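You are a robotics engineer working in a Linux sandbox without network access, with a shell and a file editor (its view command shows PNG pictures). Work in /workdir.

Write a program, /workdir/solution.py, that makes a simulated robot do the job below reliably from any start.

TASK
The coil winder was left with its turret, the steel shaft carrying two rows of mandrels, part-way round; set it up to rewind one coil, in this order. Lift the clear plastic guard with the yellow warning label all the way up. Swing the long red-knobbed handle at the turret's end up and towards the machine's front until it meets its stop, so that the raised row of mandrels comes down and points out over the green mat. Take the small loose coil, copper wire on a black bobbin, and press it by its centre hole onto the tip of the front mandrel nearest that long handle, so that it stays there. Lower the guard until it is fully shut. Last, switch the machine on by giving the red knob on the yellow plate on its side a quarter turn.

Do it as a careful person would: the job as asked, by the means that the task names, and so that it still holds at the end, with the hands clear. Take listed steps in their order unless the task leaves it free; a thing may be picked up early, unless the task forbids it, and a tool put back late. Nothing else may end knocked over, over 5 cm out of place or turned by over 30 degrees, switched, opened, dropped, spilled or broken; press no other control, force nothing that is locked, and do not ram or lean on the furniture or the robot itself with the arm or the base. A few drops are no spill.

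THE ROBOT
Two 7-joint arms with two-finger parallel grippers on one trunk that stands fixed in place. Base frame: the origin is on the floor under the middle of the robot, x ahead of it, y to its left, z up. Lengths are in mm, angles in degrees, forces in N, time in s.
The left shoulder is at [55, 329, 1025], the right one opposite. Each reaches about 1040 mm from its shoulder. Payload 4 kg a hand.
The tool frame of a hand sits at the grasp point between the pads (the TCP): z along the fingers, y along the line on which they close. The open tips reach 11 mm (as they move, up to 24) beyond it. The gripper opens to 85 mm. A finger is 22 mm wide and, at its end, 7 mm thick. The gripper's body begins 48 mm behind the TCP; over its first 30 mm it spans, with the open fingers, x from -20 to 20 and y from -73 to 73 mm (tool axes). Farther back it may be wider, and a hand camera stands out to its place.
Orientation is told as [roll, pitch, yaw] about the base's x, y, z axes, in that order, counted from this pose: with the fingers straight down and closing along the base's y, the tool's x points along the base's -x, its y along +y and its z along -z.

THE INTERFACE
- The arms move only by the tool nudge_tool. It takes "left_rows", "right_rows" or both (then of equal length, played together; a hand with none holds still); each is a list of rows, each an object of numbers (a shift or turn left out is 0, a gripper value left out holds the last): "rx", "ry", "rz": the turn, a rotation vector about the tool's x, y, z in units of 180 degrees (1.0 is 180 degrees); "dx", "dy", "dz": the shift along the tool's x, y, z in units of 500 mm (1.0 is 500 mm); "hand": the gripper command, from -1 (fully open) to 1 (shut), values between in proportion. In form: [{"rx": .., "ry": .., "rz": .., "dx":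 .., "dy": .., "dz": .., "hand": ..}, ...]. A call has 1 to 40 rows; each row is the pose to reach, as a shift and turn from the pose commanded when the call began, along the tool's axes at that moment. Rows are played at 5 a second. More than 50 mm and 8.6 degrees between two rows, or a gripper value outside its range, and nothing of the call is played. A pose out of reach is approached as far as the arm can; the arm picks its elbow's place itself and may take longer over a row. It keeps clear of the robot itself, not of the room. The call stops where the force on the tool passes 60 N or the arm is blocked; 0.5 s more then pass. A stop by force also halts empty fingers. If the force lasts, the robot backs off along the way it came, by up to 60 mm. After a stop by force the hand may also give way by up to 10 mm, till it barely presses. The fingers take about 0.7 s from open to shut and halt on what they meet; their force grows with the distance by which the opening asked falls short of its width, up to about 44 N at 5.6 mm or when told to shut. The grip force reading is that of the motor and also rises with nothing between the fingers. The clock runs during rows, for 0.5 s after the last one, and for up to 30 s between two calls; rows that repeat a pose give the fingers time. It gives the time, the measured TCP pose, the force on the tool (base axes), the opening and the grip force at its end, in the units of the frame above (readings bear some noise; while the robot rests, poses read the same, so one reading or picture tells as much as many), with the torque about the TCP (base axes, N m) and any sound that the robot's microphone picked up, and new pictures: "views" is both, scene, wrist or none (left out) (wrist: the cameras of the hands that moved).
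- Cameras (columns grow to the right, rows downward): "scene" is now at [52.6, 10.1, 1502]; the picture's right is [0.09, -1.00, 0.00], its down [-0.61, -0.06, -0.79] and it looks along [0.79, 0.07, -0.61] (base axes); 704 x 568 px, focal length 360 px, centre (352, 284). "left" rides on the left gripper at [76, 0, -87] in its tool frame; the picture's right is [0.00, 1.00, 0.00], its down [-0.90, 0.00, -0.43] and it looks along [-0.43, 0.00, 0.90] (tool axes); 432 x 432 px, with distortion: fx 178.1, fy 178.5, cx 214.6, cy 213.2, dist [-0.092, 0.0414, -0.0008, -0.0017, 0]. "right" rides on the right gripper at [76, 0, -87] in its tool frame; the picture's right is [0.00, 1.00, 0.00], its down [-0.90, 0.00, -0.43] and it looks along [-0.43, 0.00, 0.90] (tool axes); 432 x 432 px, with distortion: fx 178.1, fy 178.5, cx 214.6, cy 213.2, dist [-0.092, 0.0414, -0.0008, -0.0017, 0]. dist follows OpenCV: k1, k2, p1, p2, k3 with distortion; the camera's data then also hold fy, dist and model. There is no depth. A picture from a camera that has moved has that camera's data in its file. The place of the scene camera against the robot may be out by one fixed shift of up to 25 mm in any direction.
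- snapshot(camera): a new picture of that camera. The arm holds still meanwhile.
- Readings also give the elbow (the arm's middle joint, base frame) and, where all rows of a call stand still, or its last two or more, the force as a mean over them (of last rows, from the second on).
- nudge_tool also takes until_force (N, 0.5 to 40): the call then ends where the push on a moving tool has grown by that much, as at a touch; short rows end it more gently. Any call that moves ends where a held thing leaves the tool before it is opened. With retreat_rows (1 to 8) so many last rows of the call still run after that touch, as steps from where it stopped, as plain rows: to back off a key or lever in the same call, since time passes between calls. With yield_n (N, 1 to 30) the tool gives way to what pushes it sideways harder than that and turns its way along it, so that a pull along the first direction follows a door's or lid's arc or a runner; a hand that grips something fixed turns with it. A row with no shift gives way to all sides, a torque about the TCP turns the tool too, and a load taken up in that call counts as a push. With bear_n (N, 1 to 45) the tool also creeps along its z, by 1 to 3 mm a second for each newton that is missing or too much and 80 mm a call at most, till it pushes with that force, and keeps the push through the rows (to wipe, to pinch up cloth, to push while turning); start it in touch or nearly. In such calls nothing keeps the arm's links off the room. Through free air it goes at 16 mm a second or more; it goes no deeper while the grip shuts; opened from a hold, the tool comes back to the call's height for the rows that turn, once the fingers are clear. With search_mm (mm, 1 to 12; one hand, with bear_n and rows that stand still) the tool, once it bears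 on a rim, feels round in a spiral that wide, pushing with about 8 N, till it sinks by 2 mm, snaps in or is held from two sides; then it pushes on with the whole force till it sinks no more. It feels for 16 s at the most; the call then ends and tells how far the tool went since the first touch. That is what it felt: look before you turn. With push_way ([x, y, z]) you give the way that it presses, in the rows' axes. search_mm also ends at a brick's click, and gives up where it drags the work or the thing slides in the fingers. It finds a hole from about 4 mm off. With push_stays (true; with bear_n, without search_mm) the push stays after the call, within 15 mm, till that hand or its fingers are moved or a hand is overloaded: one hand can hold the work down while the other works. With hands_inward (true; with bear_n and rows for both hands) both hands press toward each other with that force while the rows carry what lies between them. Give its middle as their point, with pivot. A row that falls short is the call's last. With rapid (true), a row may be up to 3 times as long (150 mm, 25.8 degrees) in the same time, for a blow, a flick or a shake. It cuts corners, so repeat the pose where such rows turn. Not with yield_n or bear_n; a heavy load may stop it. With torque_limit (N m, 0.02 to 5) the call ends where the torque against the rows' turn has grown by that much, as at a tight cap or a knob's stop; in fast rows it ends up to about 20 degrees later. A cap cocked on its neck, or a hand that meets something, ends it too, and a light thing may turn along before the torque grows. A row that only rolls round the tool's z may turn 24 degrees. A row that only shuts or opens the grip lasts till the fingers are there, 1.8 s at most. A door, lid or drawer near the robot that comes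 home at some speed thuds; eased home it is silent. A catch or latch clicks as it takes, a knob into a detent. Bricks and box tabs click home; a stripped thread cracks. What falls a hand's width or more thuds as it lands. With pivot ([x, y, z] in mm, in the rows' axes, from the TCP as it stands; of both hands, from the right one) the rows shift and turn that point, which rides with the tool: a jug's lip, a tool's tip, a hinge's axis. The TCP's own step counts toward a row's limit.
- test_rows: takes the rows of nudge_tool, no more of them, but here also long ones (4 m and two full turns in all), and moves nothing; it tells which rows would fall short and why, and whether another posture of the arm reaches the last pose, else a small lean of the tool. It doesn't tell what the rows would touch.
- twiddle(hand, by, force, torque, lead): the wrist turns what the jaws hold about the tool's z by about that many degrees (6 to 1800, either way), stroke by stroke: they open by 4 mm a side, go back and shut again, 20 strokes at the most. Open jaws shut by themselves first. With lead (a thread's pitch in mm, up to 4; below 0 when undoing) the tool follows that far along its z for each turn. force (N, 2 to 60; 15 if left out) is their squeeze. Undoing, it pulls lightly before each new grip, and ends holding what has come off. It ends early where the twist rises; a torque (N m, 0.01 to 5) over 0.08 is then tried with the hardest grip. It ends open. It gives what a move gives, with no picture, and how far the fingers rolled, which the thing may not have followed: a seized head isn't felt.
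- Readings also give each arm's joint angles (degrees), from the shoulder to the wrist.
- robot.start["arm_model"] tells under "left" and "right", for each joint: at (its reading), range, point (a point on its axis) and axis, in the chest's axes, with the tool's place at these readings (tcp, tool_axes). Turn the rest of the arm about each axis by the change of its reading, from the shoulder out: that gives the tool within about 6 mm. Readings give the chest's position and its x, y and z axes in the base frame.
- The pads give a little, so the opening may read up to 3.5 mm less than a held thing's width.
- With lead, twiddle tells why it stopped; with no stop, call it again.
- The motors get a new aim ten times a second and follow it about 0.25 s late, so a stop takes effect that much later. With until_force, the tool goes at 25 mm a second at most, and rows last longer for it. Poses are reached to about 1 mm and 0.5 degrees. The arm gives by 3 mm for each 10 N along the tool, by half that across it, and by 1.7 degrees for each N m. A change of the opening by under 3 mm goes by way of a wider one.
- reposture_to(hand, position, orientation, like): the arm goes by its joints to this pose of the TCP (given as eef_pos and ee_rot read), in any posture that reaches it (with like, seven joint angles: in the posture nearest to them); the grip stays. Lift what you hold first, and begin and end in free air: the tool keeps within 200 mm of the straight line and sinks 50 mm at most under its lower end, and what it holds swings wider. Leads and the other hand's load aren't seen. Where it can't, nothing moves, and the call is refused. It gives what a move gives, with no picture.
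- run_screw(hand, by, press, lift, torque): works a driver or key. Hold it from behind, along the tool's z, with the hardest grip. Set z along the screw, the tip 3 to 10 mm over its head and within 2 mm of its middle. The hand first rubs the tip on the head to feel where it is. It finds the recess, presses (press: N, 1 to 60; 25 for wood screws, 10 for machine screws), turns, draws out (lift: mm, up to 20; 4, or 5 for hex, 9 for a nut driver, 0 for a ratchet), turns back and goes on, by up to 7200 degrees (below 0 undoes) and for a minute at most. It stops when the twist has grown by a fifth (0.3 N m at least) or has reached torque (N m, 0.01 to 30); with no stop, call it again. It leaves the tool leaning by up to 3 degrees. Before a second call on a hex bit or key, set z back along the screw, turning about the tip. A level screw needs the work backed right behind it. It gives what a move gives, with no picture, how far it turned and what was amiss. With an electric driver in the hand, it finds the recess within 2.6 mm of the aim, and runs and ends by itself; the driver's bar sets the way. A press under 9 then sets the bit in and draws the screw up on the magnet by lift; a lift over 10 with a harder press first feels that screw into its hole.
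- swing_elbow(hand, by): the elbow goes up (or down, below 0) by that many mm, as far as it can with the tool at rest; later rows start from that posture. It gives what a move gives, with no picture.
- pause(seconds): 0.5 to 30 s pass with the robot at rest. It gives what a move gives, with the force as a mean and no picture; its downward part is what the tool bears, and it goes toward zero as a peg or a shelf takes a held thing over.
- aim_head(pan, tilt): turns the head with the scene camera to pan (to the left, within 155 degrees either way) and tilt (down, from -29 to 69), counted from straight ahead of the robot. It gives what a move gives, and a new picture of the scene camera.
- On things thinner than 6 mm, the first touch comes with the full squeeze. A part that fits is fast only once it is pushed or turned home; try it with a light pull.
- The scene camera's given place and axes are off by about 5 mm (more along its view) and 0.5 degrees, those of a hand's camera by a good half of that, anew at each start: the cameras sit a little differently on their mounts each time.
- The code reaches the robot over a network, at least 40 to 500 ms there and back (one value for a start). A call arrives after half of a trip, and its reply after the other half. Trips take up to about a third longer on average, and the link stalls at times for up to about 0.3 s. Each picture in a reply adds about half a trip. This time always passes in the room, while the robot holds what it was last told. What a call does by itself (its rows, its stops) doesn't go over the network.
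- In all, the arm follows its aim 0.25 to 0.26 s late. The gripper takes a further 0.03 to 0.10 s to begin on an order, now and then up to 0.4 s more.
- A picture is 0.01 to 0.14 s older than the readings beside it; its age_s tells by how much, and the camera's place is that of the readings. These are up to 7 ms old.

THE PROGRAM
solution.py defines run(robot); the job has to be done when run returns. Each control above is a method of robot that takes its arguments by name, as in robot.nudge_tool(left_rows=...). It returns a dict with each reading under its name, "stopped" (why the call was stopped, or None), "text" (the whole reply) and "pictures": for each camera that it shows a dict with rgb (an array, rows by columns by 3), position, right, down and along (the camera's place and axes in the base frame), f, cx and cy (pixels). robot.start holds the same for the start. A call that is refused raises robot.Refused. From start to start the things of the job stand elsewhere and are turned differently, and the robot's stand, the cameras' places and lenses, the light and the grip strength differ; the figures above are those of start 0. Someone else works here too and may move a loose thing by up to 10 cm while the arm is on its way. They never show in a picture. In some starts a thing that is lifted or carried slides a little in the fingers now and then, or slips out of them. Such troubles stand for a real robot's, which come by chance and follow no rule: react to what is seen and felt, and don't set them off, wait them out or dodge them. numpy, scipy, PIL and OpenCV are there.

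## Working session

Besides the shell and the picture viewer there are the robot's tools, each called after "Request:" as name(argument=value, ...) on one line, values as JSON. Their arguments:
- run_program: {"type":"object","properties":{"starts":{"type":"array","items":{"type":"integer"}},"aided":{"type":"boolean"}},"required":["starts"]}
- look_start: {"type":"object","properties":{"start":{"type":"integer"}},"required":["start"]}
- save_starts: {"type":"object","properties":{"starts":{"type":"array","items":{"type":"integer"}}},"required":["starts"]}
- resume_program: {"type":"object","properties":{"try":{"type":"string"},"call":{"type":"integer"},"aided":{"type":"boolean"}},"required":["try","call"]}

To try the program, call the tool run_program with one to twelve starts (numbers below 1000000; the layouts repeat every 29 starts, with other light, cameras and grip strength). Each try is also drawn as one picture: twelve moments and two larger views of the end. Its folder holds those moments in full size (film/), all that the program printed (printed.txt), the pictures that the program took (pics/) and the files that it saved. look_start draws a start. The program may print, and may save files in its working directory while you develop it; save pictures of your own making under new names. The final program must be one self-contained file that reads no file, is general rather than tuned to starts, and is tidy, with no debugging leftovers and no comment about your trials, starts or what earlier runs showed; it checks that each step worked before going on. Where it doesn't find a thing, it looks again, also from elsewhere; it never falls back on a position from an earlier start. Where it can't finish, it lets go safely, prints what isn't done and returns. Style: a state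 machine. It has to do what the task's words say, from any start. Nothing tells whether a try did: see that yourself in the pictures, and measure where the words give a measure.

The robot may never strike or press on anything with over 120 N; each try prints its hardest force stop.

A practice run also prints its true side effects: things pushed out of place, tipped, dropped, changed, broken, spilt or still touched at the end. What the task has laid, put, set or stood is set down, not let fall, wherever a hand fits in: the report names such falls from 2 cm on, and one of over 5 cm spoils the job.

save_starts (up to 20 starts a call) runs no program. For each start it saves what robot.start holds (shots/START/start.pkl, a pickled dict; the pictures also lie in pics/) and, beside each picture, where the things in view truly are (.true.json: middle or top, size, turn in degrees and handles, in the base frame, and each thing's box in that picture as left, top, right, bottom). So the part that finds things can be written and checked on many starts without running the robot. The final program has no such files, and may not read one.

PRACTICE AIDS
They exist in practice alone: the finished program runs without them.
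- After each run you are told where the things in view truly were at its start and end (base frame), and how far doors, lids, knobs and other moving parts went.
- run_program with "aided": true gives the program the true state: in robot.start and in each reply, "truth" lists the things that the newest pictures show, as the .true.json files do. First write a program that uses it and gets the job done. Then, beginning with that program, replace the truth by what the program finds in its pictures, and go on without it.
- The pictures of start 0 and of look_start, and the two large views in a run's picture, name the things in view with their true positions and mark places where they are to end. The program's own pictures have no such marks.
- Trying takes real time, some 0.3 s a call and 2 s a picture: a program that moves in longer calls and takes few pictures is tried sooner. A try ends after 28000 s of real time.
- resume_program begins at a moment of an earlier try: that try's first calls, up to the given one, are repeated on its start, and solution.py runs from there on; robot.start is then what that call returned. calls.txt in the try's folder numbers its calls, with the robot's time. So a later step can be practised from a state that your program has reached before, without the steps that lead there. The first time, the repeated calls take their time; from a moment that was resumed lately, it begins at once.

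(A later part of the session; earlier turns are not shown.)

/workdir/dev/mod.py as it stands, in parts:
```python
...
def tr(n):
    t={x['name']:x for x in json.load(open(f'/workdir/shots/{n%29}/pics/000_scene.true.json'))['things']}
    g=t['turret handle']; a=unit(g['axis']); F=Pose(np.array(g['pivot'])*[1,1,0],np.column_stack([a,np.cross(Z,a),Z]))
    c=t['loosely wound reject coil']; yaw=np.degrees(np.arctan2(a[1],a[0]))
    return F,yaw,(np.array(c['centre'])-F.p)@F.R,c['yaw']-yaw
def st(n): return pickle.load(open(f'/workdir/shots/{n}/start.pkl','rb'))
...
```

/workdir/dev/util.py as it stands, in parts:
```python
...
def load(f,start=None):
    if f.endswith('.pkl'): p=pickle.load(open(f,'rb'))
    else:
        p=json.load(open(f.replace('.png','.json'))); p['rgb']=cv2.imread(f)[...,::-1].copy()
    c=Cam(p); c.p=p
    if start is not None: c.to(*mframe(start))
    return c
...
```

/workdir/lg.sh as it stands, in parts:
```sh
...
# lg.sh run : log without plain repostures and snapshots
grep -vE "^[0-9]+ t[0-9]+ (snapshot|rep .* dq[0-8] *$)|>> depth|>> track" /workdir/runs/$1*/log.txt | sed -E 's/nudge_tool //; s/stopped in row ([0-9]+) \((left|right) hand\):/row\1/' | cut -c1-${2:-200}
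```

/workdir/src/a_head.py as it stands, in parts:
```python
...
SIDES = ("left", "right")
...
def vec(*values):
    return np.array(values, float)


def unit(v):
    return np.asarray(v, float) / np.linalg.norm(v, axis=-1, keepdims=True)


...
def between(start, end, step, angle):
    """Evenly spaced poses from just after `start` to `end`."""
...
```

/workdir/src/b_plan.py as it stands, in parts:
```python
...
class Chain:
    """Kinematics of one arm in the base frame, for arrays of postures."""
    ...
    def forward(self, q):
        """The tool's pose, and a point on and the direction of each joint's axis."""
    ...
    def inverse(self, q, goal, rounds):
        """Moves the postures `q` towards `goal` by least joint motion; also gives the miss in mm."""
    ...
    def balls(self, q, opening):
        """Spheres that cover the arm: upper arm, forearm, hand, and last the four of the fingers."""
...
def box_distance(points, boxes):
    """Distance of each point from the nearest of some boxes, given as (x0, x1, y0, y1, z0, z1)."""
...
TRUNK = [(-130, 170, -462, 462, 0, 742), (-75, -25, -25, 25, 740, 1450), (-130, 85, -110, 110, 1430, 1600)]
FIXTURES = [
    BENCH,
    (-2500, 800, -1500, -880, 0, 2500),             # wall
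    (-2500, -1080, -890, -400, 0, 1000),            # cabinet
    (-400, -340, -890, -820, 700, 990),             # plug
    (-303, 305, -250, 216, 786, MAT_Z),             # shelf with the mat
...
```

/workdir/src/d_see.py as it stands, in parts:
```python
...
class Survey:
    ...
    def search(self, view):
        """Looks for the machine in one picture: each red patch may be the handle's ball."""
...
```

```bash
cd /workdir && cat > dev/t_null.py <<'EOF'
exec(open('/workdir/dev/mod.py').read())
import sys,re,ast
np.set_printoptions(precision=0)
def swivel(ch,side,q):
    t,P,D=ch.forward(q); m=vec(1,1 if side=='left' else -1,1)
    sh,e,w=P[1]*m,P[3]*m,P[5]*m
    u=unit(w-sh); r=e-sh-u*((e-sh)@u); up=unit(Z-u*u[2]); 
    return np.degrees(np.arctan2(r@np.cross(up,u),r@up))
for d in sorted(glob.glob('/workdir/runs/'+sys.argv[1]+'*')):
    n=int(d.split('start')[1]); s=st(n%29); ch={k:Chain(s,k) for k in SIDES}; F=tr(n)[0]
    prev=None
    for blk in open(d+'/texts.txt').read().split('--- ')[1:]:
        head=blk.split('\n')[0]
        J={k:re.search(k+r'_joint angles: (\[.*\])',blk) for k in SIDES}
        if not J['left']: continue
        J={k:np.array(ast.literal_eval(v.group(1))) for k,v in J.items()}
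        if 'nudge_tool' in head and prev:
            side='left' if 'left_rows' in head else 'right'; c=ch[side]
            a=c.forward(prev[side])[0]; b=c.forward(J[side])[0]; q=prev[side][None]
            path=between(a,b,5,2)
            if len(path)>8:
                for p in path: q=c.inverse(q,p,3)[0]
                print(n,head.split()[0],side[0],len(path),'from',prev[side],'got',J[side],'err',J[side]-q[0],'sw %.0f -> %.0f pred %.0f'%(swivel(c,side,prev[side]),swivel(c,side,J[side]),swivel(c,side,q[0])))
        prev=J
EOF
python3 dev/t_null.py 013_start1 | cut -c1-200 | head -70
```

```text
1 28 r 31 from [-14.  38. -84.  83.  87.  73. 106.] got [-10.  52. -76.  66.  94.  65. 118.] err [ 0. -0.  1.  0. -1. -1. -0.] sw 51 -> 60 pred 61
1 30 r 52 from [-10.  52. -76.  66.  94.  65. 118.] got [ -47.   84. -110.   82.   79.   12.   86.] err [ 0.  1. -1.  0.  3.  1. -1.] sw 60 -> 103 pred 102
1 33 r 33 from [ -48.   83. -108.   83.   79.   10.   85.] got [ -72.   79. -111.  104.   77.   10.   76.] err [ 0.  0. -0.  0.  1.  0. -1.] sw 102 -> 99 pred 99
10 32 r 31 from [  75.  -23.   37.  116. -114.  -83.  -94.] got [  84.  -22.   75.  116. -101.  -57.  -89.] err [-0.  0.  0.  0. -0.  0.  0.] sw 27 -> 31 pred 31
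10 34 r 53 from [  84.  -22.   75.  116. -101.  -58.  -89.] got [  56.  -89.   52.  127.  -74.  -25. -137.] err [-0.  0.  1.  0.  0.  1. -0.] sw 31 -> 118 pred 119
10 36 r 32 from [  56.  -89.   52.  127.  -74.  -25. -137.] got [  34.  -92.   34.  131. -117.  -35. -110.] err [-1.  1.  1.  0. -1.  2.  1.] sw 118 -> 137 pred 139
10 59 l 14 from [  24.   72. -109.  101.  111.   86. -154.] got [  27.   77. -103.   96.  117.   81. -152.] err [-0. -0.  0. -0. -0. -0. -0.] sw 93 -> 93 pred 93
10 61 l 25 from [  27.   77. -103.   96.  117.   81. -152.] got [  17.   72. -113.   92.  106.   82. -139.] err [ 0.  0. -0.  0.  0.  0.  0.] sw 93 -> 97 pred 97
10 63 l 13 from [  17.   71. -113.   92.  106.   82. -139.] got [  13.   66. -118.   96.  100.   86. -140.] err [-0. -0.  0. -0. -0. -0. -0.] sw 97 -> 97 pred 97
10 86 l 15 from [ 68.  69.  43.  99.  12. -40. -51.] got [ 63.  76.  40.  83.  11. -31. -52.] err [-0. -0. -1. -0. -0.  0.  1.] sw -39 -> -39 pred -40
10 92 l 15 from [ 63.  75.  40.  84.  13. -32. -52.] got [ 68.  69.  42.  99.  12. -39. -50.] err [ 0.  0.  0.  0.  0. -0. -1.] sw -39 -> -39 pred -38
10 93 l 23 from [ 68.  69.  42.  99.  12. -39. -50.] got [ 48.  70.  42.  96.  34. -58. -50.] err [-0. -0. -0. -0.  0.  0.  0.] sw -39 -> -38 pred -39
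10 95 l 15 from [ 48.  70.  42.  96.  34. -58. -50.] got [ 46.  76.  40.  82.  34. -50. -55.] err [ 0.  0.  0.  0. -0. -0. -0.] sw -38 -> -39 pred -39
10 98 l 16 from [ 46.  77.  40.  81.  34. -50. -55.] got [ 48.  69.  41.  96.  34. -58. -50.] err [-0. -0. -0. -0.  0.  0.  0.] sw -39 -> -38 pred -38
10 112 l 14 from [  61.   90.   91.   86. -133.   76.   75.] got [  58.   94.   88.   74. -136.   68.   71.] err [-0. -0. -0. -0.  0. -0.  0.] sw -90 -> -90 pred -90
10 118 l 15 from [  58.   94.   88.   73. -136.   68.   71.] got [  61.   90.   91.   86. -133.   77.   76.] err [ 0.  0.  0.  0. -0.  0. -0.] sw -90 -> -90 pred -90
10 120 l 11 from [  61.   90.   91.   86. -133.   77.   76.] got [  61.   85.   94.   86. -128.   79.   74.] err [ 0. -0. -0.  0.  0. -0.  0.] sw -90 -> -90 pred -90
10 121 l 45 from [  61.   85.   94.   86. -128.   79.   74.] got [  32.   85.   51.   42. -145.   92.   21.] err [-0. -0. -1. -0.  0. -0.  0.] sw -90 -> -50 pred -51
10 122 l 13 from [  32.   85.   51.   42. -145.   92.   21.] got [  36.   86.   50.   40. -147.   86.   21.] err [ 0.  0.  1.  0. -0.  0. -0.] sw -50 -> -49 pred -49
10 132 l 10 from [  44.   80.   43.   55. -145.   83.   31.] got [  39.   82.   44.   50. -144.   84.   28.] err [ 0.  0.  1.  0. -1.  0. -0.] sw -41 -> -43 pred -42
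10 133 l 11 from [  39.   82.   44.   50. -144.   84.   28.] got [  38.   80.   45.   58. -143.   92.   30.] err [ 0.  0.  0.  0. -0.  0. -0.] sw -43 -> -44 pred -43
10 149 r 31 from [  8. -60.  67. 131. 123. -31.  12.] got [ 48. -76.  62. 126. 114.  10.  31.] err [ 0. -0. -0. -0. -1.  1.  2.] sw 80 -> 99 pred 98
10 151 r 52 from [ 48. -76.  62. 126. 114.  10.  31.] got [-116.  -23.  -79.  112.  162.  -20.   -3.] err [ -1.  -3.   2.  -0. -13.  -1.  12.] sw 99 -> -34 pred -29
10 154 r 31 from [-117.  -26.  -77.  113.  151.  -21.    8.] got [-87. -40. -44. 114. 150. -47.   4.] err [-1. -1.  0.  0. -1. -1.  1.] sw -38 -> -65 pred -64
10 172 r 10 from [ 18. -30.  29. 139.  33.  54. 128.] got [ 21. -22.  42. 141.  37.  40. 131.] err [ 0. -0.  0.  0.  0.  0. -0.] sw 33 -> 24 pred 24
10 174 r 48 from [ 21. -22.  42. 141.  38.  40. 131.] got [  21. -119.   93.  129.   30.   55.  162.] err [-0. -5. -4. -0.  5.  3. -7.] sw 24 -> 111 pred 105
10 176 r 10 from [  21. -119.   93.  129.   30.   55.  162.] got [  14. -119.   92.  126.   27.   65.  163.] err [ 0. -0. -0. -0.  0.  0. -1.] sw 111 -> 112 pred 111
11 28 r 31 from [ -5.  46. -91.  78.  97.  85. 105.] got [ -3.  58. -85.  61. 104.  74. 119.] err [ 0. -0.  0.  0. -0. -0. -0.] sw 63 -> 71 pred 71
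11 30 r 22 from [ -3.  58. -85.  61. 104.  74. 119.] got [ -24.   62. -104.   70.   97.   54.  101.] err [-0. -0.  1. -0. -1. -1. -0.] sw 71 -> 88 pred 89
11 31 r 31 from [ -24.   62. -104.   70.   97.   54.  101.] got [ -41.   90. -120.   85.  109.   23.   65.] err [-0. -0.  1. -0. -0. -1. -0.] sw 88 -> 116 pred 117
11 33 r 31 from [ -41.   90. -120.   85.  109.   23.   65.] got [ -57.   92. -128.  108.  111.   32.   54.] err [ 0.  0. -1.  0. -0.  1.  0.] sw 116 -> 122 pred 121
11 53 r 31 from [   4.   24.  -47.   79. -116.  -54.  -70.] got [   5.   41.  -42.   62. -112.  -49.  -61.] err [ 0. -0.  1.  0. -1.  0.  0.] sw 23 -> 31 pred 31
11 55 r 50 from [   5.   41.  -42.   62. -112.  -49.  -62.] got [ -46.   73.  -95.   84. -142.    2.  -65.] err [ 0.  0. -0. -0. -1. -0.  1.] sw 31 -> 84 pred 84
11 58 r 33 from [ -47.   72.  -94.   85. -142.    4.  -66.] got [ -71.   68. -100.  108. -144.    8.  -71.] err [-0. -0.  0.  0.  2.  0. -2.] sw 83 -> 82 pred 82
11 77 l 14 from [  45.   10.  -11.  119. -109.  -30.   -4.] got [ 44.  20.  -7. 117. -95. -25. -16.] err [-0.  0. -0. -0.  0. -0. -0.] sw 3 -> 3 pred 3
11 79 l 25 from [ 44.  20.  -7. 117. -95. -25. -15.] got [  27.    4.  -12.  118. -129.  -21.   28.] err [-1.  0. -1. -0.  0. -0. -0.] sw 3 -> 1 pred 1
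11 81 l 14 from [  27.    4.  -12.  118. -129.  -21.   28.] got [  28.   -5.  -14.  116. -145.  -30.   43.] err [-0.  0. -0. -0. -0.  0.  0.] sw 1 -> -2 pred -2
11 105 l 15 from [-15.  54.  28. 101.  91. -63. -39.] got [-12.  60.  24.  96.  85. -59. -38.] err [-0. -0. -1. -0.  0.  0.  0.] sw -21 -> -20 pred -20
11 111 l 15 from [-12.  61.  25.  96.  85. -60. -38.] got [-15.  54.  28. 100.  92. -63. -39.] err [-0. -0. -1. -0.  0.  0. -0.] sw -21 -> -21 pred -22
11 113 l 11 from [-15.  54.  28. 100.  92. -63. -39.] got [-14.  48.  29. 100.  97. -64. -46.] err [-0. -0. -1. -0.  0.  0. -0.] sw -21 -> -20 pred -21
11 114 l 49 from [-14.  48.  29. 100.  97. -64. -46.] got [ -23.   60.    6.  103.   70.  -88. -108.] err [ 0.  0.  0.  0. -0. -0. -0.] sw -20 -> -4 pred -4
11 115 l 12 from [ -23.   60.    6.  103.   70.  -88. -108.] got [ -17.   60.    3.  101.   64.  -84. -108.] err [ 0. -0.  0.  0. -0. -0. -0.] sw -4 -> -2 pred -1
11 124 l 11 from [ -18.   61.   -1.   99.   67.  -81. -108.] got [ -22.   60.    2.  103.   71.  -86. -106.] err [ 0. -0.  1.  0. -0. -0. -0.] sw 2 -> -1 pred -0
11 143 r 31 from [ 16.  28.  55. 109.  57. -92.  25.] got [ 16.  42.  48.  87.  45. -79.  18.] err [-1. -0. -1. -0.  0.  0.  1.] sw -25 -> -31 pred -32
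11 145 r 52 from [ 16.  42.  48.  87.  46. -79.  18.] got [ 58.  56.  88.  63. 115. -51.  12.] err [-0. -1. -2. -0.  2.  1. -1.] sw -31 -> -71 pred -73
11 147 r 31 from [ 57.  56.  88.  63. 115. -51.  11.] got [ 82.  47. 100.  82. 123. -51.  12.] err [ 0. -0. -1.  0.  1.  1. -0.] sw -71 -> -69 pred -70
11 172 l 13 from [ 56.  73. -35.  74. 128. 101. -43.] got [ 52.  74. -34.  70. 131.  94. -40.] err [-0.  0. -0. -0.  0.  0.  0.] sw 35 -> 34 pred 33
11 174 l 48 from [ 52.  74. -34.  70. 131.  94. -40.] got [ 59.  70. -18.  70. 119.  86.  49.] err [ 0. -0.  0.  0. -0. -0. -0.] sw 34 -> 18 pred 19
11 176 l 12 from [ 59.  70. -18.  70. 119.  86.  50.] got [ 63.  69. -20.  75. 116.  92.  46.] err [-0.  0. -0. -0.  0.  0.  0.] sw 18 -> 20 pred 20
13 24 r 31 from [-122.   35. -150.  121. -112.  -80.  -83.] got [-108.   36. -114.  118.  -95.  -62.  -80.] err [ 0.  1. -0.  0.  0. -1. -0.] sw 45 -> 53 pred 52
13 26 r 52 from [-108.   36. -114.  118.  -95.  -62.  -80.] got [-126.   96. -132.  113. -111.  -32.  -93.] err [ 0.  0. -1.  0.  1. -1. -1.] sw 53 -> 128 pred 127
13 28 r 32 from [-126.   96. -132.  113. -111.  -32.  -93.] got [-142.   98. -147.  113. -129.  -51.  -87.] err [-1. -0.  1. -0. -1.  1.  1.] sw 128 -> 143 pred 144
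13 52 l 15 from [ 38.  50. -77.  92. -84. -61.  15.] got [ 42.  58. -72.  86. -79. -58.  17.] err [-0.  0. -0. -0.  0. -0.  0.] sw 55 -> 58 pred 58
13 54 l 25 from [ 42.  58. -72.  86. -79. -58.  17.] got [ 28.  50. -81.  87. -91. -57.  30.] err [ 0. -0.  1.  0. -0.  0.  0.] sw 58 -> 58 pred 59
13 56 l 14 from [ 28.  50. -81.  87. -91. -57.  30.] got [ 22.  43. -87.  90. -98. -60.  33.] err [ 0. -1.  1. -0. -1.  1.  0.] sw 58 -> 56 pred 57
13 78 l 15 from [ -1.  88. -80.  57.  54.  46.  42.] got [  6.  93. -80.  48.  54.  44.  46.] err [ 0. -0.  1.  0. -1. -0.  0.] sw 81 -> 82 pred 82
13 84 l 14 from [  6.  92. -77.  50.  54.  41.  42.] got [ -2.  87. -78.  60.  54.  42.  38.] err [-0.  0. -0. -0.  1.  0. -0.] sw 79 -> 78 pred 78
13 86 l 12 from [ -2.  87. -78.  60.  54.  42.  38.] got [ -1.  82. -80.  59.  54.  47.  37.] err [-0.  0. -1. -0.  1.  0. -0.] sw 78 -> 78 pred 78
13 87 l 49 from [ -1.  82. -80.  59.  54.  47.  37.] got [  4. 104. -99.  55.  15.  32.   1.] err [-0. -0.  1. -0. -2. -0.  1.] sw 78 -> 104 pred 105
13 88 l 12 from [  4. 104. -99.  55.  15.  32.   1.] got [  11.  103. -100.   50.   14.   30.    2.] err [-0. -0.  0. -0. -1. -0.  0.] sw 104 -> 104 pred 104
13 97 l 11 from [ 14. 102. -98.  50.  13.  28.   1.] got [  6. 102. -96.  58.  13.  27.   0.] err [-0. -0.  0. -0. -1. -0.  0.] sw 102 -> 101 pred 101
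15 31 r 32 from [ 80.  56. 109.  75. 115. -62.   7.] got [ 58.  61.  96.  58. 108. -57.   6.] err [ 0. -1. -1.  0.  1.  1. -0.] sw -85 -> -82 pred -83
15 33 r 53 from [ 58.  61.  96.  58. 108. -57.   5.] got [ 26.  45.  55.  89.  36. -80.  15.] err [ 1.  1.  2.  0. -1. -1. -1.] sw -82 -> -37 pred -35
15 36 r 34 from [ 26.  44.  54.  89.  37. -79.  15.] got [ 26.  28.  63. 114.  52. -92.  24.] err [-0. -0. -1. -0.  0.  0.  0.] sw -37 -> -29 pred -29
15 53 l 15 from [-17.  27. -86. 124. -92. -56. -10.] got [ -7.  36. -74. 122. -80. -57. -16.] err [ 0. -0.  0.  0. -0.  0. -0.] sw 34 -> 40 pred 40
15 55 l 25 from [ -7.  37. -74. 122. -79. -57. -16.] got [ -42.   30. -100.  120.  -98.  -49.   10.] err [ 0.  1. -1.  0.  0. -1. -0.] sw 40 -> 40 pred 39
15 57 l 14 from [ -43.   30. -100.  120.  -98.  -49.   10.] got [ -55.   30. -119.  119. -109.  -58.   18.] err [-0. -0.  0. -0. -0.  0.  0.] sw 40 -> 42 pred 43
15 75 l 15 from [-17.  59.  33.  88.  99. -75. -41.] got [-13.  64.  29.  86.  94. -70. -40.] err [-0. -0. -0. -0.  0.  0. -0.] sw -27 -> -25 pred -26
15 81 l 14 from [-13.  64.  29.  88.  92. -68. -40.] got [-16.  58.  32.  90.  98. -74. -41.] err [ 0.  0.  1.  0. -0. -0.  0.] sw -25 -> -26 pred -26
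15 83 l 11 from [-16.  58.  32.  90.  98. -74. -41.] got [-15.  52.  34.  90. 102. -75. -46.] err [-0. -0. -0. -0.  0.  0. -0.] sw -26 -> -26 pred -26
```

```bash
cd /workdir && cat > dev/t_rep4.py <<'EOF'
exec(open('/workdir/dev/mod.py').read())
import sys
np.set_printoptions(precision=0)
rows=[]
for d in sorted(glob.glob('/workdir/runs/'+sys.argv[1]+'*')):
    n=int(d.split('start')[1]); s=st(n%29); ch={k:Chain(s,k) for k in SIDES}; F=tr(n)[0]
    last=None
    for side,J,want,got,dt in pickle.load(open(d+'/rep.pkl','rb')):
        if got is None and last is not None and np.allclose(last,want): continue
        last=want
        c,r=ch[side].balls(want,40); cm=(c-F.p)@F.R
        wall=(box_distance(cm,FIXTURES[1:4])-r); mach=(box_distance(cm,FIXTURES[:1]+FIXTURES[4:])-r); head=box_distance(c,TRUNK[1:])-r
        k='REF' if got is None else 'DEV' if np.abs(got-want).max()>13 else 'slow' if dt>4.5 else 'ok'
        rows.append((k,n,side[0],wall.min(),wall.argmin(),mach.min(),mach.argmin(),head.min(),head.argmin(),want,cm[6]))
f=lambda r:print(r[0],r[1],r[2],'wall %.0f(%d) mach %.0f(%d) head %.0f(%d)'%r[3:9],r[9],r[10])
for r in rows:
    if r[0] in('REF','DEV'): f(r)
print()
for i in (3,5,7):
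    for r in sorted([r for r in rows if r[0]=='ok'],key=lambda r:r[i])[:10]: f(r)
    print()
EOF
python3 dev/t_rep4.py 013
```

```text
DEV 1 r wall 128(0) mach 297(23) head 167(6) [-62.   1. -42.  84.  20. 101. 155.] [-893. -373. 1445.]
DEV 1 r wall 46(6) mach 213(22) head 255(0) [ -74.   90. -138.   81.   46.    2.  104.] [-787. -772. 1032.]
REF 1 r wall 65(6) mach 49(29) head 254(0) [109. -82.  63. 106.  83.  17.  74.] [-745. -753. 1092.]
REF 1 r wall 139(0) mach 49(29) head 255(0) [ 102.  -48.   99.  106.  -89.   31. -137.] [-814. -663. 1311.]
DEV 10 r wall 82(6) mach 46(28) head 260(0) [  33.  -95.   32.  132. -103.  -25.  -79.] [-706. -736.  992.]
DEV 10 r wall 87(6) mach 99(28) head 260(0) [ 31. -98.  30. 133. -89. -14. -48.] [-717. -731.  967.]
DEV 10 r wall 114(6) mach 127(17) head 260(0) [ 20. -82.  38. 123. -68.   9.  -6.] [-795. -704. 1089.]
DEV 10 r wall 184(6) mach 119(25) head 260(0) [  8. -65.  47. 112. -48.  33.  36.] [-845. -634. 1206.]
DEV 10 r wall 210(11) mach 49(29) head 211(6) [ -3. -49.  55. 102. -27.  56.  78.] [-851. -539. 1308.]
DEV 10 l wall 482(0) mach 667(0) head 253(0) [ 120.  -50.  -74.   61.   -4.   67. -152.] [-1167.   459.  1291.]
REF 10 l wall 481(0) mach 667(0) head 252(0) [ 131.  -85.  -67.   44.    7.   31. -148.] [-1110.   562.  1056.]
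DEV 10 l wall 485(0) mach 638(4) head 147(11) [   8.   37. -162.   54.  -62.   -8.   26.] [-901.  309. 1362.]
DEV 10 r wall 122(6) mach 137(29) head 252(1) [ -1. -82.  18. 128.  54.  52.  72.] [-918. -620. 1086.]
REF 10 r wall 79(6) mach 47(29) head 260(0) [ 34. -91.  36. 131.  61.  33.  73.] [-698. -739. 1021.]
DEV 10 r wall 220(6) mach 110(28) head 151(5) [-30. -57.  48. 130. 102. -27.  33.] [-962. -425. 1256.]
DEV 10 r wall 173(6) mach 66(28) head 256(1) [  2. -74.  42. 130.  81.   3.  53.] [-893. -625. 1143.]
DEV 10 r wall 79(6) mach 47(29) head 260(0) [ 34. -91.  36. 131.  61.  33.  73.] [-698. -739. 1021.]
DEV 10 r wall 133(6) mach 42(21) head 260(0) [  27. -117.   88.  128.   28.   71.  147.] [-733. -685.  837.]
DEV 10 r wall 83(6) mach 46(21) head 260(0) [  36. -101.   67.  127.   28.   77.  105.] [-680. -735.  951.]
DEV 11 r wall 125(0) mach 297(23) head 167(6) [-62.   1. -42.  84.  20. 101. 155.] [-893. -423. 1446.]
DEV 11 r wall 75(6) mach 307(6) head 34(29) [ -52.   75. -157.  133.  152.    6.   61.] [-653. -743. 1138.]
DEV 11 r wall 125(0) mach 388(20) head 201(9) [-115.   12. -136.   68. -171.    2.  -50.] [-939. -480. 1438.]
REF 11 l wall 603(2) mach 184(6) head 251(1) [  33.   71.   43.  141.   69.  113. -155.] [-552.   33. 1158.]
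REF 11 l wall 582(3) mach 252(11) head 115(6) [  53.   41.   55.   66.   66.  108. -119.] [-714.   28. 1339.]
REF 11 l wall 500(17) mach 115(29) head 78(6) [ 60.  39.  -2.  50. 118.  50. -61.] [-751.   18. 1350.]
DEV 13 r wall 205(6) mach 160(28) head 250(0) [-149.  106. -153.  119. -137.  -17.  -70.] [-740. -613.  913.]
DEV 13 r wall 223(6) mach 201(22) head 250(0) [-149.   68. -151.  104. -140.   -7.  -42.] [-737. -595. 1189.]
REF 13 r wall 182(6) mach 47(29) head 260(0) [  39. -101.   27.  115.   53.   55.   89.] [-658. -636.  944.]
REF 13 r wall 206(6) mach 47(29) head 260(0) [ 21. -87.  52. 116.  17.  37. 124.] [-785. -612. 1049.]
REF 13 r wall 221(6) mach 47(29) head 260(0) [ 15. -78.  63. 116. -10.  37. 150.] [-823. -583. 1119.]
DEV 15 r wall 135(0) mach 169(22) head 106(5) [ 77.  54. 110.  72.  81. -28. -28.] [-802. -130. 1265.]
DEV 15 r wall 78(28) mach 505(0) head 155(8) [-13. -51.  11.  94.  57.  70. 108.] [-1207.  -398.  1293.]
REF 15 r wall 68(6) mach 49(29) head 256(0) [-65.  48. -84. 110.  54. -23.  79.] [-770. -750. 1310.]
DEV 15 l wall 471(6) mach 57(17) head 209(3) [ 52.  80.  30. 101.  76.  82. -17.] [-631. -128. 1093.]
DEV 2 r wall 175(0) mach 252(23) head 167(6) [-62.   1. -42.  84.  20. 101. 155.] [-843. -423. 1446.]
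REF 2 r wall 58(6) mach 46(29) head 254(0) [-77.  58. -97. 114.  59. -13.  80.] [-771. -760. 1255.]
DEV 2 r wall 78(6) mach 94(29) head 255(0) [ -69.   55. -144.   70.   78.   93.   41.] [-736. -740. 1271.]
DEV 2 r wall 55(6) mach 58(28) head 255(0) [ -65.   64. -144.   82.   80.   61.   62.] [-697. -763. 1211.]
REF 2 r wall 44(6) mach 127(24) head 256(0) [ -61.   74. -143.   94.   83.   29.   83.] [-658. -774. 1146.]
DEV 2 r wall 174(0) mach 151(22) head 254(0) [ -84.   31. -106.   87.   99.  -17.    1.] [-830. -628. 1387.]
DEV 2 r wall 52(6) mach 40(28) head 255(0) [ -71.   62. -120.  101.  105.   12.   27.] [-735. -766. 1230.]
DEV 2 r wall 37(6) mach 46(29) head 256(0) [ -58.   92. -133.  115.  111.   40.   52.] [-633. -781. 1017.]
REF 5 l wall 575(29) mach 437(0) head 159(29) [ 96. -74. -15. 118.   6.  61. -45.] [-795.  597. 1143.]
REF 5 l wall 582(0) mach 437(0) head 192(29) [  98.  -36.  -39.   41.   13.   93. -168.] [-800.  444. 1362.]
REF 5 l wall 577(23) mach 437(0) head 54(23) [  95.  -40.  -26.  133.   86.   72. -108.] [-812.  465. 1347.]
DEV 5 l wall 578(0) mach 411(28) head 252(0) [-108.  120. -154.  140.   85.   55. -114.] [-972.  538.  816.]
DEV 5 l wall 574(1) mach 277(6) head 148(10) [-147.  -53.   -7.  109. -118.   10.   67.] [-561.    9. 1278.]
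DEV 5 l wall 536(4) mach 213(6) head 213(2) [-133.  -70.  -35.  117. -107.   54.   67.] [-573.  -98. 1163.]
DEV 5 l wall 585(0) mach 280(9) head 259(0) [ -24.   72. -127.   83. -100.   23.  -62.] [-483.  375. 1158.]
DEV 5 l wall 586(0) mach 320(6) head 172(17) [  -3.   49. -126.   63.  -82.   26.  -96.] [-525.  227. 1303.]
DEV 5 l wall 585(0) mach 308(11) head 259(0) [-24.  42. -26.  61. -54. -49. -81.] [-585.  316. 1337.]

ok 11 r wall 35(21) mach 232(29) head 258(5) [ -22.   24.   60.  106.  -80.   72. -148.] [-729. -487. 1407.]
ok 2 r wall 38(20) mach 357(21) head 259(0) [  55.  -21.  108.  100.   22.   69. -111.] [-913. -542. 1419.]
ok 15 r wall 40(11) mach 486(23) head 180(6) [  13.   -7.   85.   92.    3.   97. -134.] [-934. -486. 1443.]
ok 15 r wall 40(28) mach 503(0) head 193(6) [  5. -34.  40.  88.  37.  87. 134.] [-1118.  -490.  1378.]
ok 5 r wall 42(11) mach 319(25) head 242(5) [  -0.   30.  107.   89.  -41.  106. -137.] [-625. -478. 1386.]
ok 11 r wall 42(21) mach 172(17) head 258(0) [ -40.   22.   21.   98.  -98.   58. -128.] [-774. -520. 1415.]
ok 11 r wall 42(29) mach 344(11) head 152(6) [ 42.   2.  90. 123.  57.  50. -36.] [-866. -408. 1445.]
ok 11 r wall 43(21) mach 362(29) head 216(6) [ -11.   18.   88.   94.  -46.   87. -155.] [-758. -450. 1423.]
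ok 15 r wall 49(21) mach 486(3) head 184(6) [  -2.   11.  114.   82.  -11.  103. -161.] [-802. -482. 1436.]
ok 5 r wall 50(21) mach 434(3) head 188(6) [  -4.   12.  114.   82.  -11.  103. -160.] [-746. -485. 1435.]

ok 10 l wall 453(3) mach 25(29) head 141(4) [ 70.  71.  46.  99.  14. -40. -55.] [-725.  -17. 1159.]
ok 2 l wall 633(0) mach 25(29) head 260(0) [ -6.  41.  12. 118.  83. -31. -31.] [-562.  281. 1339.]
ok 10 l wall 486(0) mach 28(29) head 255(1) [ 30.  65.   6.  54. 136. -47. -92.] [-724.  249. 1201.]
ok 15 l wall 473(6) mach 30(28) head 202(3) [ 54.  71.   8. 101.  83.  84.   1.] [-650. -123. 1159.]
ok 5 l wall 570(11) mach 33(29) head 260(0) [  3.  69. -47. 135. -54. -98.  17.] [-448.  180. 1178.]
ok 5 l wall 571(11) mach 33(29) head 244(5) [ 34.  54.  -5. 136. -52. -64.  -7.] [-553.   11. 1271.]
ok 5 l wall 585(0) mach 34(29) head 259(0) [ -17.   49.  -42.  130.  129.   44. -131.] [-540.  292. 1304.]
ok 5 l wall 586(0) mach 34(29) head 259(0) [ -11.   46.  -34.  130.  133.   39. -138.] [-549.  260. 1322.]
ok 5 l wall 585(0) mach 34(29) head 259(0) [ -24.   56.  -55.  130.  125.   54. -122.] [-526.  342. 1264.]
ok 5 l wall 586(0) mach 34(29) head 260(0) [  -9.   44.  -31.  130.  135.   37. -140.] [-553.  249. 1328.]

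ok 1 l wall 561(22) mach 232(29) head 33(9) [-40. -18. -73. 112. -48.  28. -94.] [-1001.   217.  1423.]
ok 2 l wall 329(11) mach 69(28) head 34(6) [89. 52. 22. 78. 80. 78. 28.] [-829.  -87. 1282.]
ok 2 l wall 608(3) mach 295(21) head 34(6) [ 64.  30.  73.  81.  27. 103. -76.] [-736.   58. 1387.]
ok 15 r wall 134(0) mach 367(17) head 35(6) [ 68.  33. 130.  45.  79. -26.  45.] [-786. -252. 1373.]
ok 2 l wall 315(10) mach 62(29) head 36(6) [ 89.  62.  24.  75.  80.  75. -59.] [-828. -127. 1218.]
ok 11 r wall 134(0) mach 139(22) head 37(6) [ 64.  31.  95.  63.  92. -45.  37.] [-783. -220. 1382.]
ok 11 l wall 546(22) mach 237(29) head 38(9) [-34. -19. -65. 113. -58.  27. -82.] [-1012.   174.  1421.]
ok 2 l wall 559(22) mach 214(29) head 39(9) [-28. -21. -61. 114. -61.  27. -83.] [-981.  181. 1416.]
ok 5 l wall 570(2) mach 447(0) head 40(6) [-85. -17.  30. 115. -54.  72. 158.] [-856.   78. 1428.]
ok 13 r wall 313(21) mach 167(29) head 40(6) [-40. -29.  43.  91.  15.  74. 132.] [-826. -249. 1393.]
```

```bash
cd /workdir && echo 11; grep -E "nudge_tool|!!|angle_of" runs/013_start11/log.txt | sed -E 's/nudge_tool //; s/ handle=.*//' | cut -c1-250 | sed -n 1,18p; echo 10; grep -E "nudge_tool|!!|angle_of" runs/013_start10/log.txt | sed -E 's/nudge_tool //; s/ handle=.*//' | cut -c1-250 | sed -n 1,8p; echo closing; for s in 2 11 15 10; do grep -E "thud" runs/013_start$s/log.txt | sed -E 's/nudge_tool //; s/ handle=.*//' | cut -c1-200; done; echo; grep -h -E "guard=[0-9]" runs/013*/log.txt | grep -E "right rows36" | sed -E 's/nudge_tool //; s/ handle=.*//' | cut -c1-200
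```

```text
11
22 t54 right rows2 p[-783.2, -693.9, 1194.2] z[0.0, -0.0, -1.0] F[-0.1, -0.3, 0.6] T[-0.01, -0.03, 0.03] w28.0  guard=-0.0
28 t71 right rows18 p[-143.9, -173.3, 1128.3] z[0.79, 0.0, -0.62] F[1.0, -0.1, -0.5] T[-0.01, 0.02, -0.01] w28.0  guard=-0.0
29 t72 right rows2 p[-143.6, -172.7, 1128.5] z[0.79, 0.0, -0.62] F[1.5, 1.1, -0.4] T[0.13, 0.01, 0.13] w9.9  guard=-0.0
30 t76 right rows36 p[-142.2, -215.6, 1211.0] z[0.8, 0.41, -0.44] F[0.0, -0.9, 0.3] T[0.05, 0.02, 0.04] w0.0  STOP stopped in row 13 (right hand): the held thing left the tool; the commanded pose is now the measured one guard=9.5
31 t82 right rows25 p[-142.3, -328.3, 1237.1] z[0.79, 0.6, 0.14] F[1.0, -0.5, -0.9] T[-0.01, -0.0, -0.04] w0.0  guard=5.6
32 t84 right rows2 p[-142.4, -328.2, 1237.2] z[0.79, 0.6, 0.14] F[0.6, 1.4, 0.3] T[-0.03, 0.01, -0.03] w27.7  guard=5.6
33 t88 right rows16 p[-284.4, -388.1, 1248.0] z[0.79, 0.6, 0.15] F[-0.1, 0.1, -0.5] T[0.02, -0.01, 0.0] w27.7  guard=5.6
  >> angle_of (0.0s) guard 3.0
  !! raise_guard: the guard is at 3 degrees
53 t145 right rows18 p[-143.7, -174.3, 1135.1] z[0.79, 0.04, -0.61] F[1.0, 0.3, -0.3] T[0.0, -0.02, 0.0] w27.7  guard=5.6
54 t147 right rows2 p[-143.8, -173.0, 1134.8] z[0.79, 0.03, -0.61] F[1.1, 2.8, 0.1] T[0.08, 0.14, -0.12] w9.4  guard=5.4
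55 t155 right rows35 p[-142.9, -315.2, 1238.5] z[0.77, 0.62, 0.14] F[6.2, 15.0, 1.2] T[0.0, -0.07, 0.09] w10.0  guard=93.7
56 t158 right rows9 p[-143.4, -328.7, 1236.3] z[0.79, 0.6, 0.15] F[7.1, 16.7, 1.5] T[-0.09, -0.06, 0.16] w10.0  guard=100.0
57 t160 right rows2 p[-143.2, -328.4, 1236.3] z[0.79, 0.6, 0.15] F[0.5, 0.1, 1.1] T[0.01, -0.02, -0.02] w27.8  guard=100.0
58 t164 right rows16 p[-286.4, -401.2, 1248.1] z[0.8, 0.58, 0.15] F[0.7, -0.9, 0.1] T[-0.0, 0.02, -0.02] w27.8  guard=100.0
  >> angle_of (0.0s) guard 98.9
71 t193 left rows2 p[-924.1, 543.7, 1194.7] z[0.0, 0.0, -1.0] F[-0.6, 0.3, -0.1] T[-0.03, -0.01, -0.03] w58.6  guard=100.0
77 t210 left rows10 p[-445.3, -88.7, 979.5] z[0.69, -0.21, -0.69] F[0.5, 0.4, -0.2] T[0.04, 0.0, 0.01] w58.6  guard=100.0
10
24 t49 right rows2 p[-355.1, -458.3, 1195.2] z[-0.0, 0.0, -1.0] F[0.0, 0.1, 0.0] T[-0.04, 0.01, 0.01] w27.6  guard=-0.0
32 t70 right rows18 p[-142.6, -174.4, 1127.5] z[0.79, -0.0, -0.62] F[-0.4, 0.2, 0.1] T[-0.02, -0.01, -0.01] w27.6  guard=-0.0
33 t72 right rows2 p[-142.7, -175.9, 1127.8] z[0.79, -0.01, -0.62] F[-0.6, -2.8, 1.1] T[0.01, -0.06, -0.01] w9.8  guard=-0.0
34 t79 right rows36 p[-143.2, -319.3, 1239.1] z[0.77, 0.62, 0.15] F[-0.9, 15.5, -9.3] T[-0.04, -0.18, -0.1] w9.8  guard=97.1
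35 t81 right rows2 p[-143.2, -319.4, 1239.3] z[0.77, 0.62, 0.15] F[1.1, 0.1, -0.2] T[0.05, -0.04, -0.02] w27.8  guard=97.2
36 t85 right rows16 p[-286.0, -384.6, 1253.3] z[0.8, 0.59, 0.1] F[0.8, -0.6, 0.4] T[-0.01, -0.01, 0.0] w27.8  guard=97.2
  >> angle_of (0.0s) guard 99.1
47 t111 left rows2 p[-1390.9, 89.2, 1194.5] z[0.0, 0.0, -1.0] F[0.3, -0.0, 0.4] T[-0.03, 0.01, 0.0] w58.6  guard=97.2
closing
135 t312 right rows36 p[-144.4, -174.8, 1127.3] z[0.79, -0.03, -0.61] F[-5.6, -1.9, 6.0] T[0.16, 0.17, -0.06] w10.1  | heard: thud guard=-0.0
145 t398 right rows36 p[-143.4, -172.9, 1128.9] z[0.79, -0.03, -0.61] F[1.9, 4.3, 5.2] T[0.18, 0.07, -0.12] w10.2  | heard: thud guard=-0.0
135 t323 right rows36 p[-143.2, -173.5, 1127.9] z[0.79, -0.02, -0.61] F[0.7, 2.3, 5.3] T[0.26, -0.02, -0.03] w9.9  | heard: thud guard=-0.0

30 t71 right rows36 p[-142.8, -311.8, 1239.6] z[0.77, 0.61, 0.15] F[5.7, 13.6, -9.6] T[-0.29, -0.4, 0.73] w10.3  guard=93.1
34 t79 right rows36 p[-143.2, -319.3, 1239.1] z[0.77, 0.62, 0.15] F[-0.9, 15.5, -9.3] T[-0.04, -0.18, -0.1] w9.8  guard=97.1
30 t76 right rows36 p[-142.2, -215.6, 1211.0] z[0.8, 0.41, -0.44] F[0.0, -0.9, 0.3] T[0.05, 0.02, 0.04] w0.0  STOP stopped in row 13 (right hand): the held thing left the tool; the commanded pose is n
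26 t60 right rows36 p[-142.7, -319.4, 1238.8] z[0.77, 0.61, 0.15] F[1.4, 11.5, 3.9] T[-0.02, -0.33, 0.34] w10.1  guard=99.5
33 t87 right rows36 p[-141.6, -313.5, 1238.9] z[0.78, 0.61, 0.16] F[10.4, 15.9, -1.8] T[0.13, -0.31, 0.02] w10.1  guard=94.3
30 t72 right rows36 p[-143.5, -313.3, 1239.5] z[0.77, 0.62, 0.15] F[1.6, 13.6, -3.5] T[-0.26, -0.59, 0.59] w10.1  guard=94.1
37 t94 right rows36 p[-145.3, -312.0, 1239.1] z[0.77, 0.62, 0.15] F[2.0, 15.1, 1.0] T[0.01, -0.33, 0.06] w9.6  guard=92.7
```

```bash
cd /workdir && grep -E "!!|>> (fit|coil_spots|choose.*(Deliv|Shift))|nudge_tool left" runs/013_start5/log.txt | sed -E 's/nudge_tool //; s/guard=.*coil=/coil=/; s/array//; s/Grasp//' | cut -c1-220 | sed -n 7,70p
```

```text
  >> coil_spots (0.2s) [[-314.0, 122.0, 710.0], [-110.0, 140.0, 800.0], [138.0, 138.0, 800.0], [260.0, 130.0, 800.0]]
  >> coil_spots (0.1s) [[-308.0, 126.0, 710.0], [-396.0, 242.0, 710.0], [-396.0, 6.0, 710.0], [-144.0, 282.0, 710.0]]
  >> fit (0.8s) [-314.7, 124.0, 719.5] x[0.89, 0.46, 0.0] z[0.0, 0.0, 1.0] misfit 0.17
  >> fit (0.7s) [-401.2, 244.4, 721.7] x[0.82, -0.58, 0.0] z[-0.58, -0.82, 0.0] misfit 0.10
  >> fit (0.7s) [-397.3, 5.8, 719.5] x[0.74, 0.67, 0.0] z[0.0, 0.0, 1.0] misfit 0.08
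  >> coil_spots (0.1s) [[-316.0, 122.0, 710.0]]
  >> fit (0.7s) [-314.6, 123.4, 719.5] x[0.89, 0.45, 0.0] z[0.0, 0.0, 1.0] misfit 0.05
  >> coil_spots (0.1s) [[-308.0, 126.0, 710.0], [-396.0, 244.0, 710.0], [-394.0, 10.0, 710.0], [-190.0, 282.0, 710.0]]
  >> fit (0.9s) [-314.7, 123.7, 719.5] x[0.89, 0.46, 0.0] z[0.0, 0.0, 1.0] misfit 0.17
  >> fit (0.8s) [-401.4, 245.7, 721.7] x[0.8, -0.6, 0.0] z[-0.6, -0.8, 0.0] misfit 0.09
  >> fit (0.7s) [-397.1, 7.7, 719.5] x[0.8, 0.6, 0.0] z[0.0, 0.0, 1.0] misfit 0.10
  >> coil_spots (0.1s) [[-246.0, 214.0, 800.0], [-156.0, 320.0, 710.0], [278.0, 106.0, 800.0], [-58.0, 340.0, 710.0]]
  >> fit (0.7s) [-247.5, 215.9, 809.5] x[-0.73, 0.68, 0.0] z[0.0, 0.0, 1.0] misfit 0.05
  >> coil_spots (0.1s) [[-348.0, 396.0, 710.0], [-348.0, 40.0, 710.0], [-60.0, 214.0, 800.0], [-58.0, 214.0, 800.0]]
  >> fit (0.8s) [-210.7, 222.4, 812.8] x[-0.0, -0.0, -1.0] z[-0.03, -1.0, 0.0] misfit 0.10
  >> fit (0.9s) [-217.0, 207.2, 811.7] x[-0.99, -0.12, 0.0] z[-0.12, 0.99, 0.0] misfit 0.10
  >> fit (0.9s) [-254.6, 207.8, 811.7] x[1.0, -0.03, 0.0] z[-0.03, -1.0, 0.0] misfit 0.11
  >> choose (0.2s) Delivery #1 Delivery(grasp=(side='left', axis=0, sign=-1, tilt=45), roll=([-0., -0., -1.])) merit 19.3 q[-46.0, 76.0, -68.0, 50.0, 20.0, 80.0, 90.0]
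102 t251 left rows2 p[-290.5, 215.3, 875.1] z[0.57, 0.0, -0.82] F[-0.7, -0.7, -1.2] T[0.02, -0.04, 0.0] w43.9  coil=[-314.2, 123.7, 719.0],-153.0,0 switch=0.0
  >> fit (0.0s) [-213.9, 214.7, 811.7] x[-1.0, -0.01, 0.0] z[-0.01, 1.0, 0.0] misfit 0.07
  !! track: the coil is no longer where it was
  !! take_coil: the coil is no longer where it was
  >> coil_spots (0.2s) [[-314.0, 122.0, 710.0], [-110.0, 140.0, 800.0], [138.0, 136.0, 800.0], [-94.0, 164.0, 800.0]]
  >> coil_spots (0.2s) [[-308.0, 126.0, 710.0]]
  >> fit (1.1s) [-314.7, 123.5, 719.5] x[0.89, 0.46, 0.0] z[0.0, 0.0, 1.0] misfit 0.17
  !! choose: the arms find no room for it
  !! take_coil: the arms find no room for it
  >> coil_spots (0.2s) [[-314.0, 122.0, 710.0], [-108.0, 140.0, 800.0], [138.0, 138.0, 800.0], [-94.0, 164.0, 800.0]]
  >> coil_spots (0.1s) [[-308.0, 124.0, 710.0], [-390.0, 24.0, 710.0]]
  >> fit (1.1s) [-314.6, 123.5, 719.5] x[0.88, 0.47, 0.0] z[0.0, 0.0, 1.0] misfit 0.18
  >> fit (0.9s) [-392.5, 23.0, 719.5] x[0.73, 0.68, 0.0] z[0.0, 0.0, 1.0] misfit 0.12
  >> coil_spots (0.1s) [[-316.0, 122.0, 710.0], [-256.0, 108.0, 710.0]]
  >> fit (0.9s) [-314.5, 123.5, 719.5] x[0.89, 0.45, 0.0] z[0.0, 0.0, 1.0] misfit 0.06
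  >> fit (0.9s) [-249.3, 102.2, 722.8] x[0.0, -0.0, -1.0] z[0.27, -0.96, 0.0] misfit 0.18
  >> coil_spots (0.2s) [[-308.0, 124.0, 710.0], [-390.0, 24.0, 710.0], [-216.0, 282.0, 710.0], [-172.0, 282.0, 710.0]]
  >> fit (1.1s) [-314.3, 123.4, 719.5] x[0.89, 0.46, 0.0] z[0.0, 0.0, 1.0] misfit 0.18
  >> fit (1.1s) [-392.5, 23.3, 719.5] x[0.73, 0.68, 0.0] z[0.0, 0.0, 1.0] misfit 0.12
  >> coil_spots (0.2s) [[280.0, 106.0, 800.0], [-142.0, 322.0, 710.0], [-76.0, 336.0, 710.0], [-406.0, 202.0, 710.0]]
  >> coil_spots (0.1s) [[-314.0, 126.0, 710.0], [-378.0, 168.0, 710.0], [-406.0, 424.0, 710.0], [268.0, 120.0, 800.0]]
  >> coil_spots (0.1s) [[-308.0, 124.0, 710.0], [-218.0, 280.0, 710.0]]
  >> fit (1.0s) [-314.5, 123.3, 719.5] x[0.88, 0.47, 0.0] z[0.0, 0.0, 1.0] misfit 0.18
  !! choose: the arms find no room for it
  !! take_coil: the arms find no room for it
  >> coil_spots (0.2s) [[-314.0, 122.0, 710.0], [-110.0, 140.0, 800.0], [138.0, 136.0, 800.0], [-94.0, 164.0, 800.0]]
  >> coil_spots (0.1s) [[-308.0, 124.0, 710.0]]
  >> fit (1.0s) [-314.3, 123.5, 719.5] x[0.89, 0.47, 0.0] z[0.0, 0.0, 1.0] misfit 0.18
  !! choose: the arms find no room for it
  !! take_coil: the arms find no room for it
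  >> coil_spots (0.2s) [[-312.0, 124.0, 710.0], [-110.0, 140.0, 800.0], [138.0, 138.0, 800.0], [-94.0, 164.0, 800.0]]
  >> coil_spots (0.1s) [[-306.0, 124.0, 710.0], [-388.0, 24.0, 710.0]]
  >> fit (1.0s) [-314.3, 123.4, 719.5] x[0.87, 0.49, 0.0] z[0.0, 0.0, 1.0] misfit 0.20
  >> fit (0.9s) [-389.4, 24.4, 719.5] x[0.76, 0.65, 0.0] z[0.0, 0.0, 1.0] misfit 0.10
  >> coil_spots (0.1s) [[-314.0, 122.0, 710.0]]
  >> fit (0.9s) [-314.5, 123.4, 719.5] x[0.89, 0.45, 0.0] z[0.0, 0.0, 1.0] misfit 0.06
  >> coil_spots (0.1s) [[-308.0, 124.0, 710.0], [-390.0, 24.0, 710.0]]
  >> fit (1.1s) [-314.4, 123.3, 719.5] x[0.89, 0.46, 0.0] z[0.0, 0.0, 1.0] misfit 0.17
  >> fit (1.0s) [-392.4, 23.1, 719.5] x[0.74, 0.68, 0.0] z[0.0, 0.0, 1.0] misfit 0.11
  >> coil_spots (0.1s) [[90.0, 276.0, 710.0], [280.0, 114.0, 800.0], [-294.0, 72.0, 800.0], [-146.0, 320.0, 710.0]]
  >> coil_spots (0.1s) [[-314.0, 126.0, 710.0], [-378.0, 168.0, 710.0], [-406.0, 422.0, 710.0], [270.0, 120.0, 800.0]]
  >> coil_spots (0.1s) [[-308.0, 126.0, 710.0], [-392.0, 228.0, 710.0]]
  >> fit (0.9s) [-314.5, 123.7, 719.5] x[0.88, 0.47, 0.0] z[0.0, 0.0, 1.0] misfit 0.18
  >> fit (0.8s) [-393.8, 228.8, 719.5] x[-0.72, 0.69, 0.0] z[0.0, 0.0, 1.0] misfit 0.10
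  >> coil_spots (0.1s) [[-314.0, 124.0, 710.0], [-376.0, 368.0, 710.0], [-254.0, 122.0, 710.0], [-370.0, 470.0, 710.0]]
  >> fit (0.6s) [-313.7, 123.2, 719.5] x[0.89, 0.46, 0.0] z[0.0, 0.0, 1.0] misfit 0.10
```

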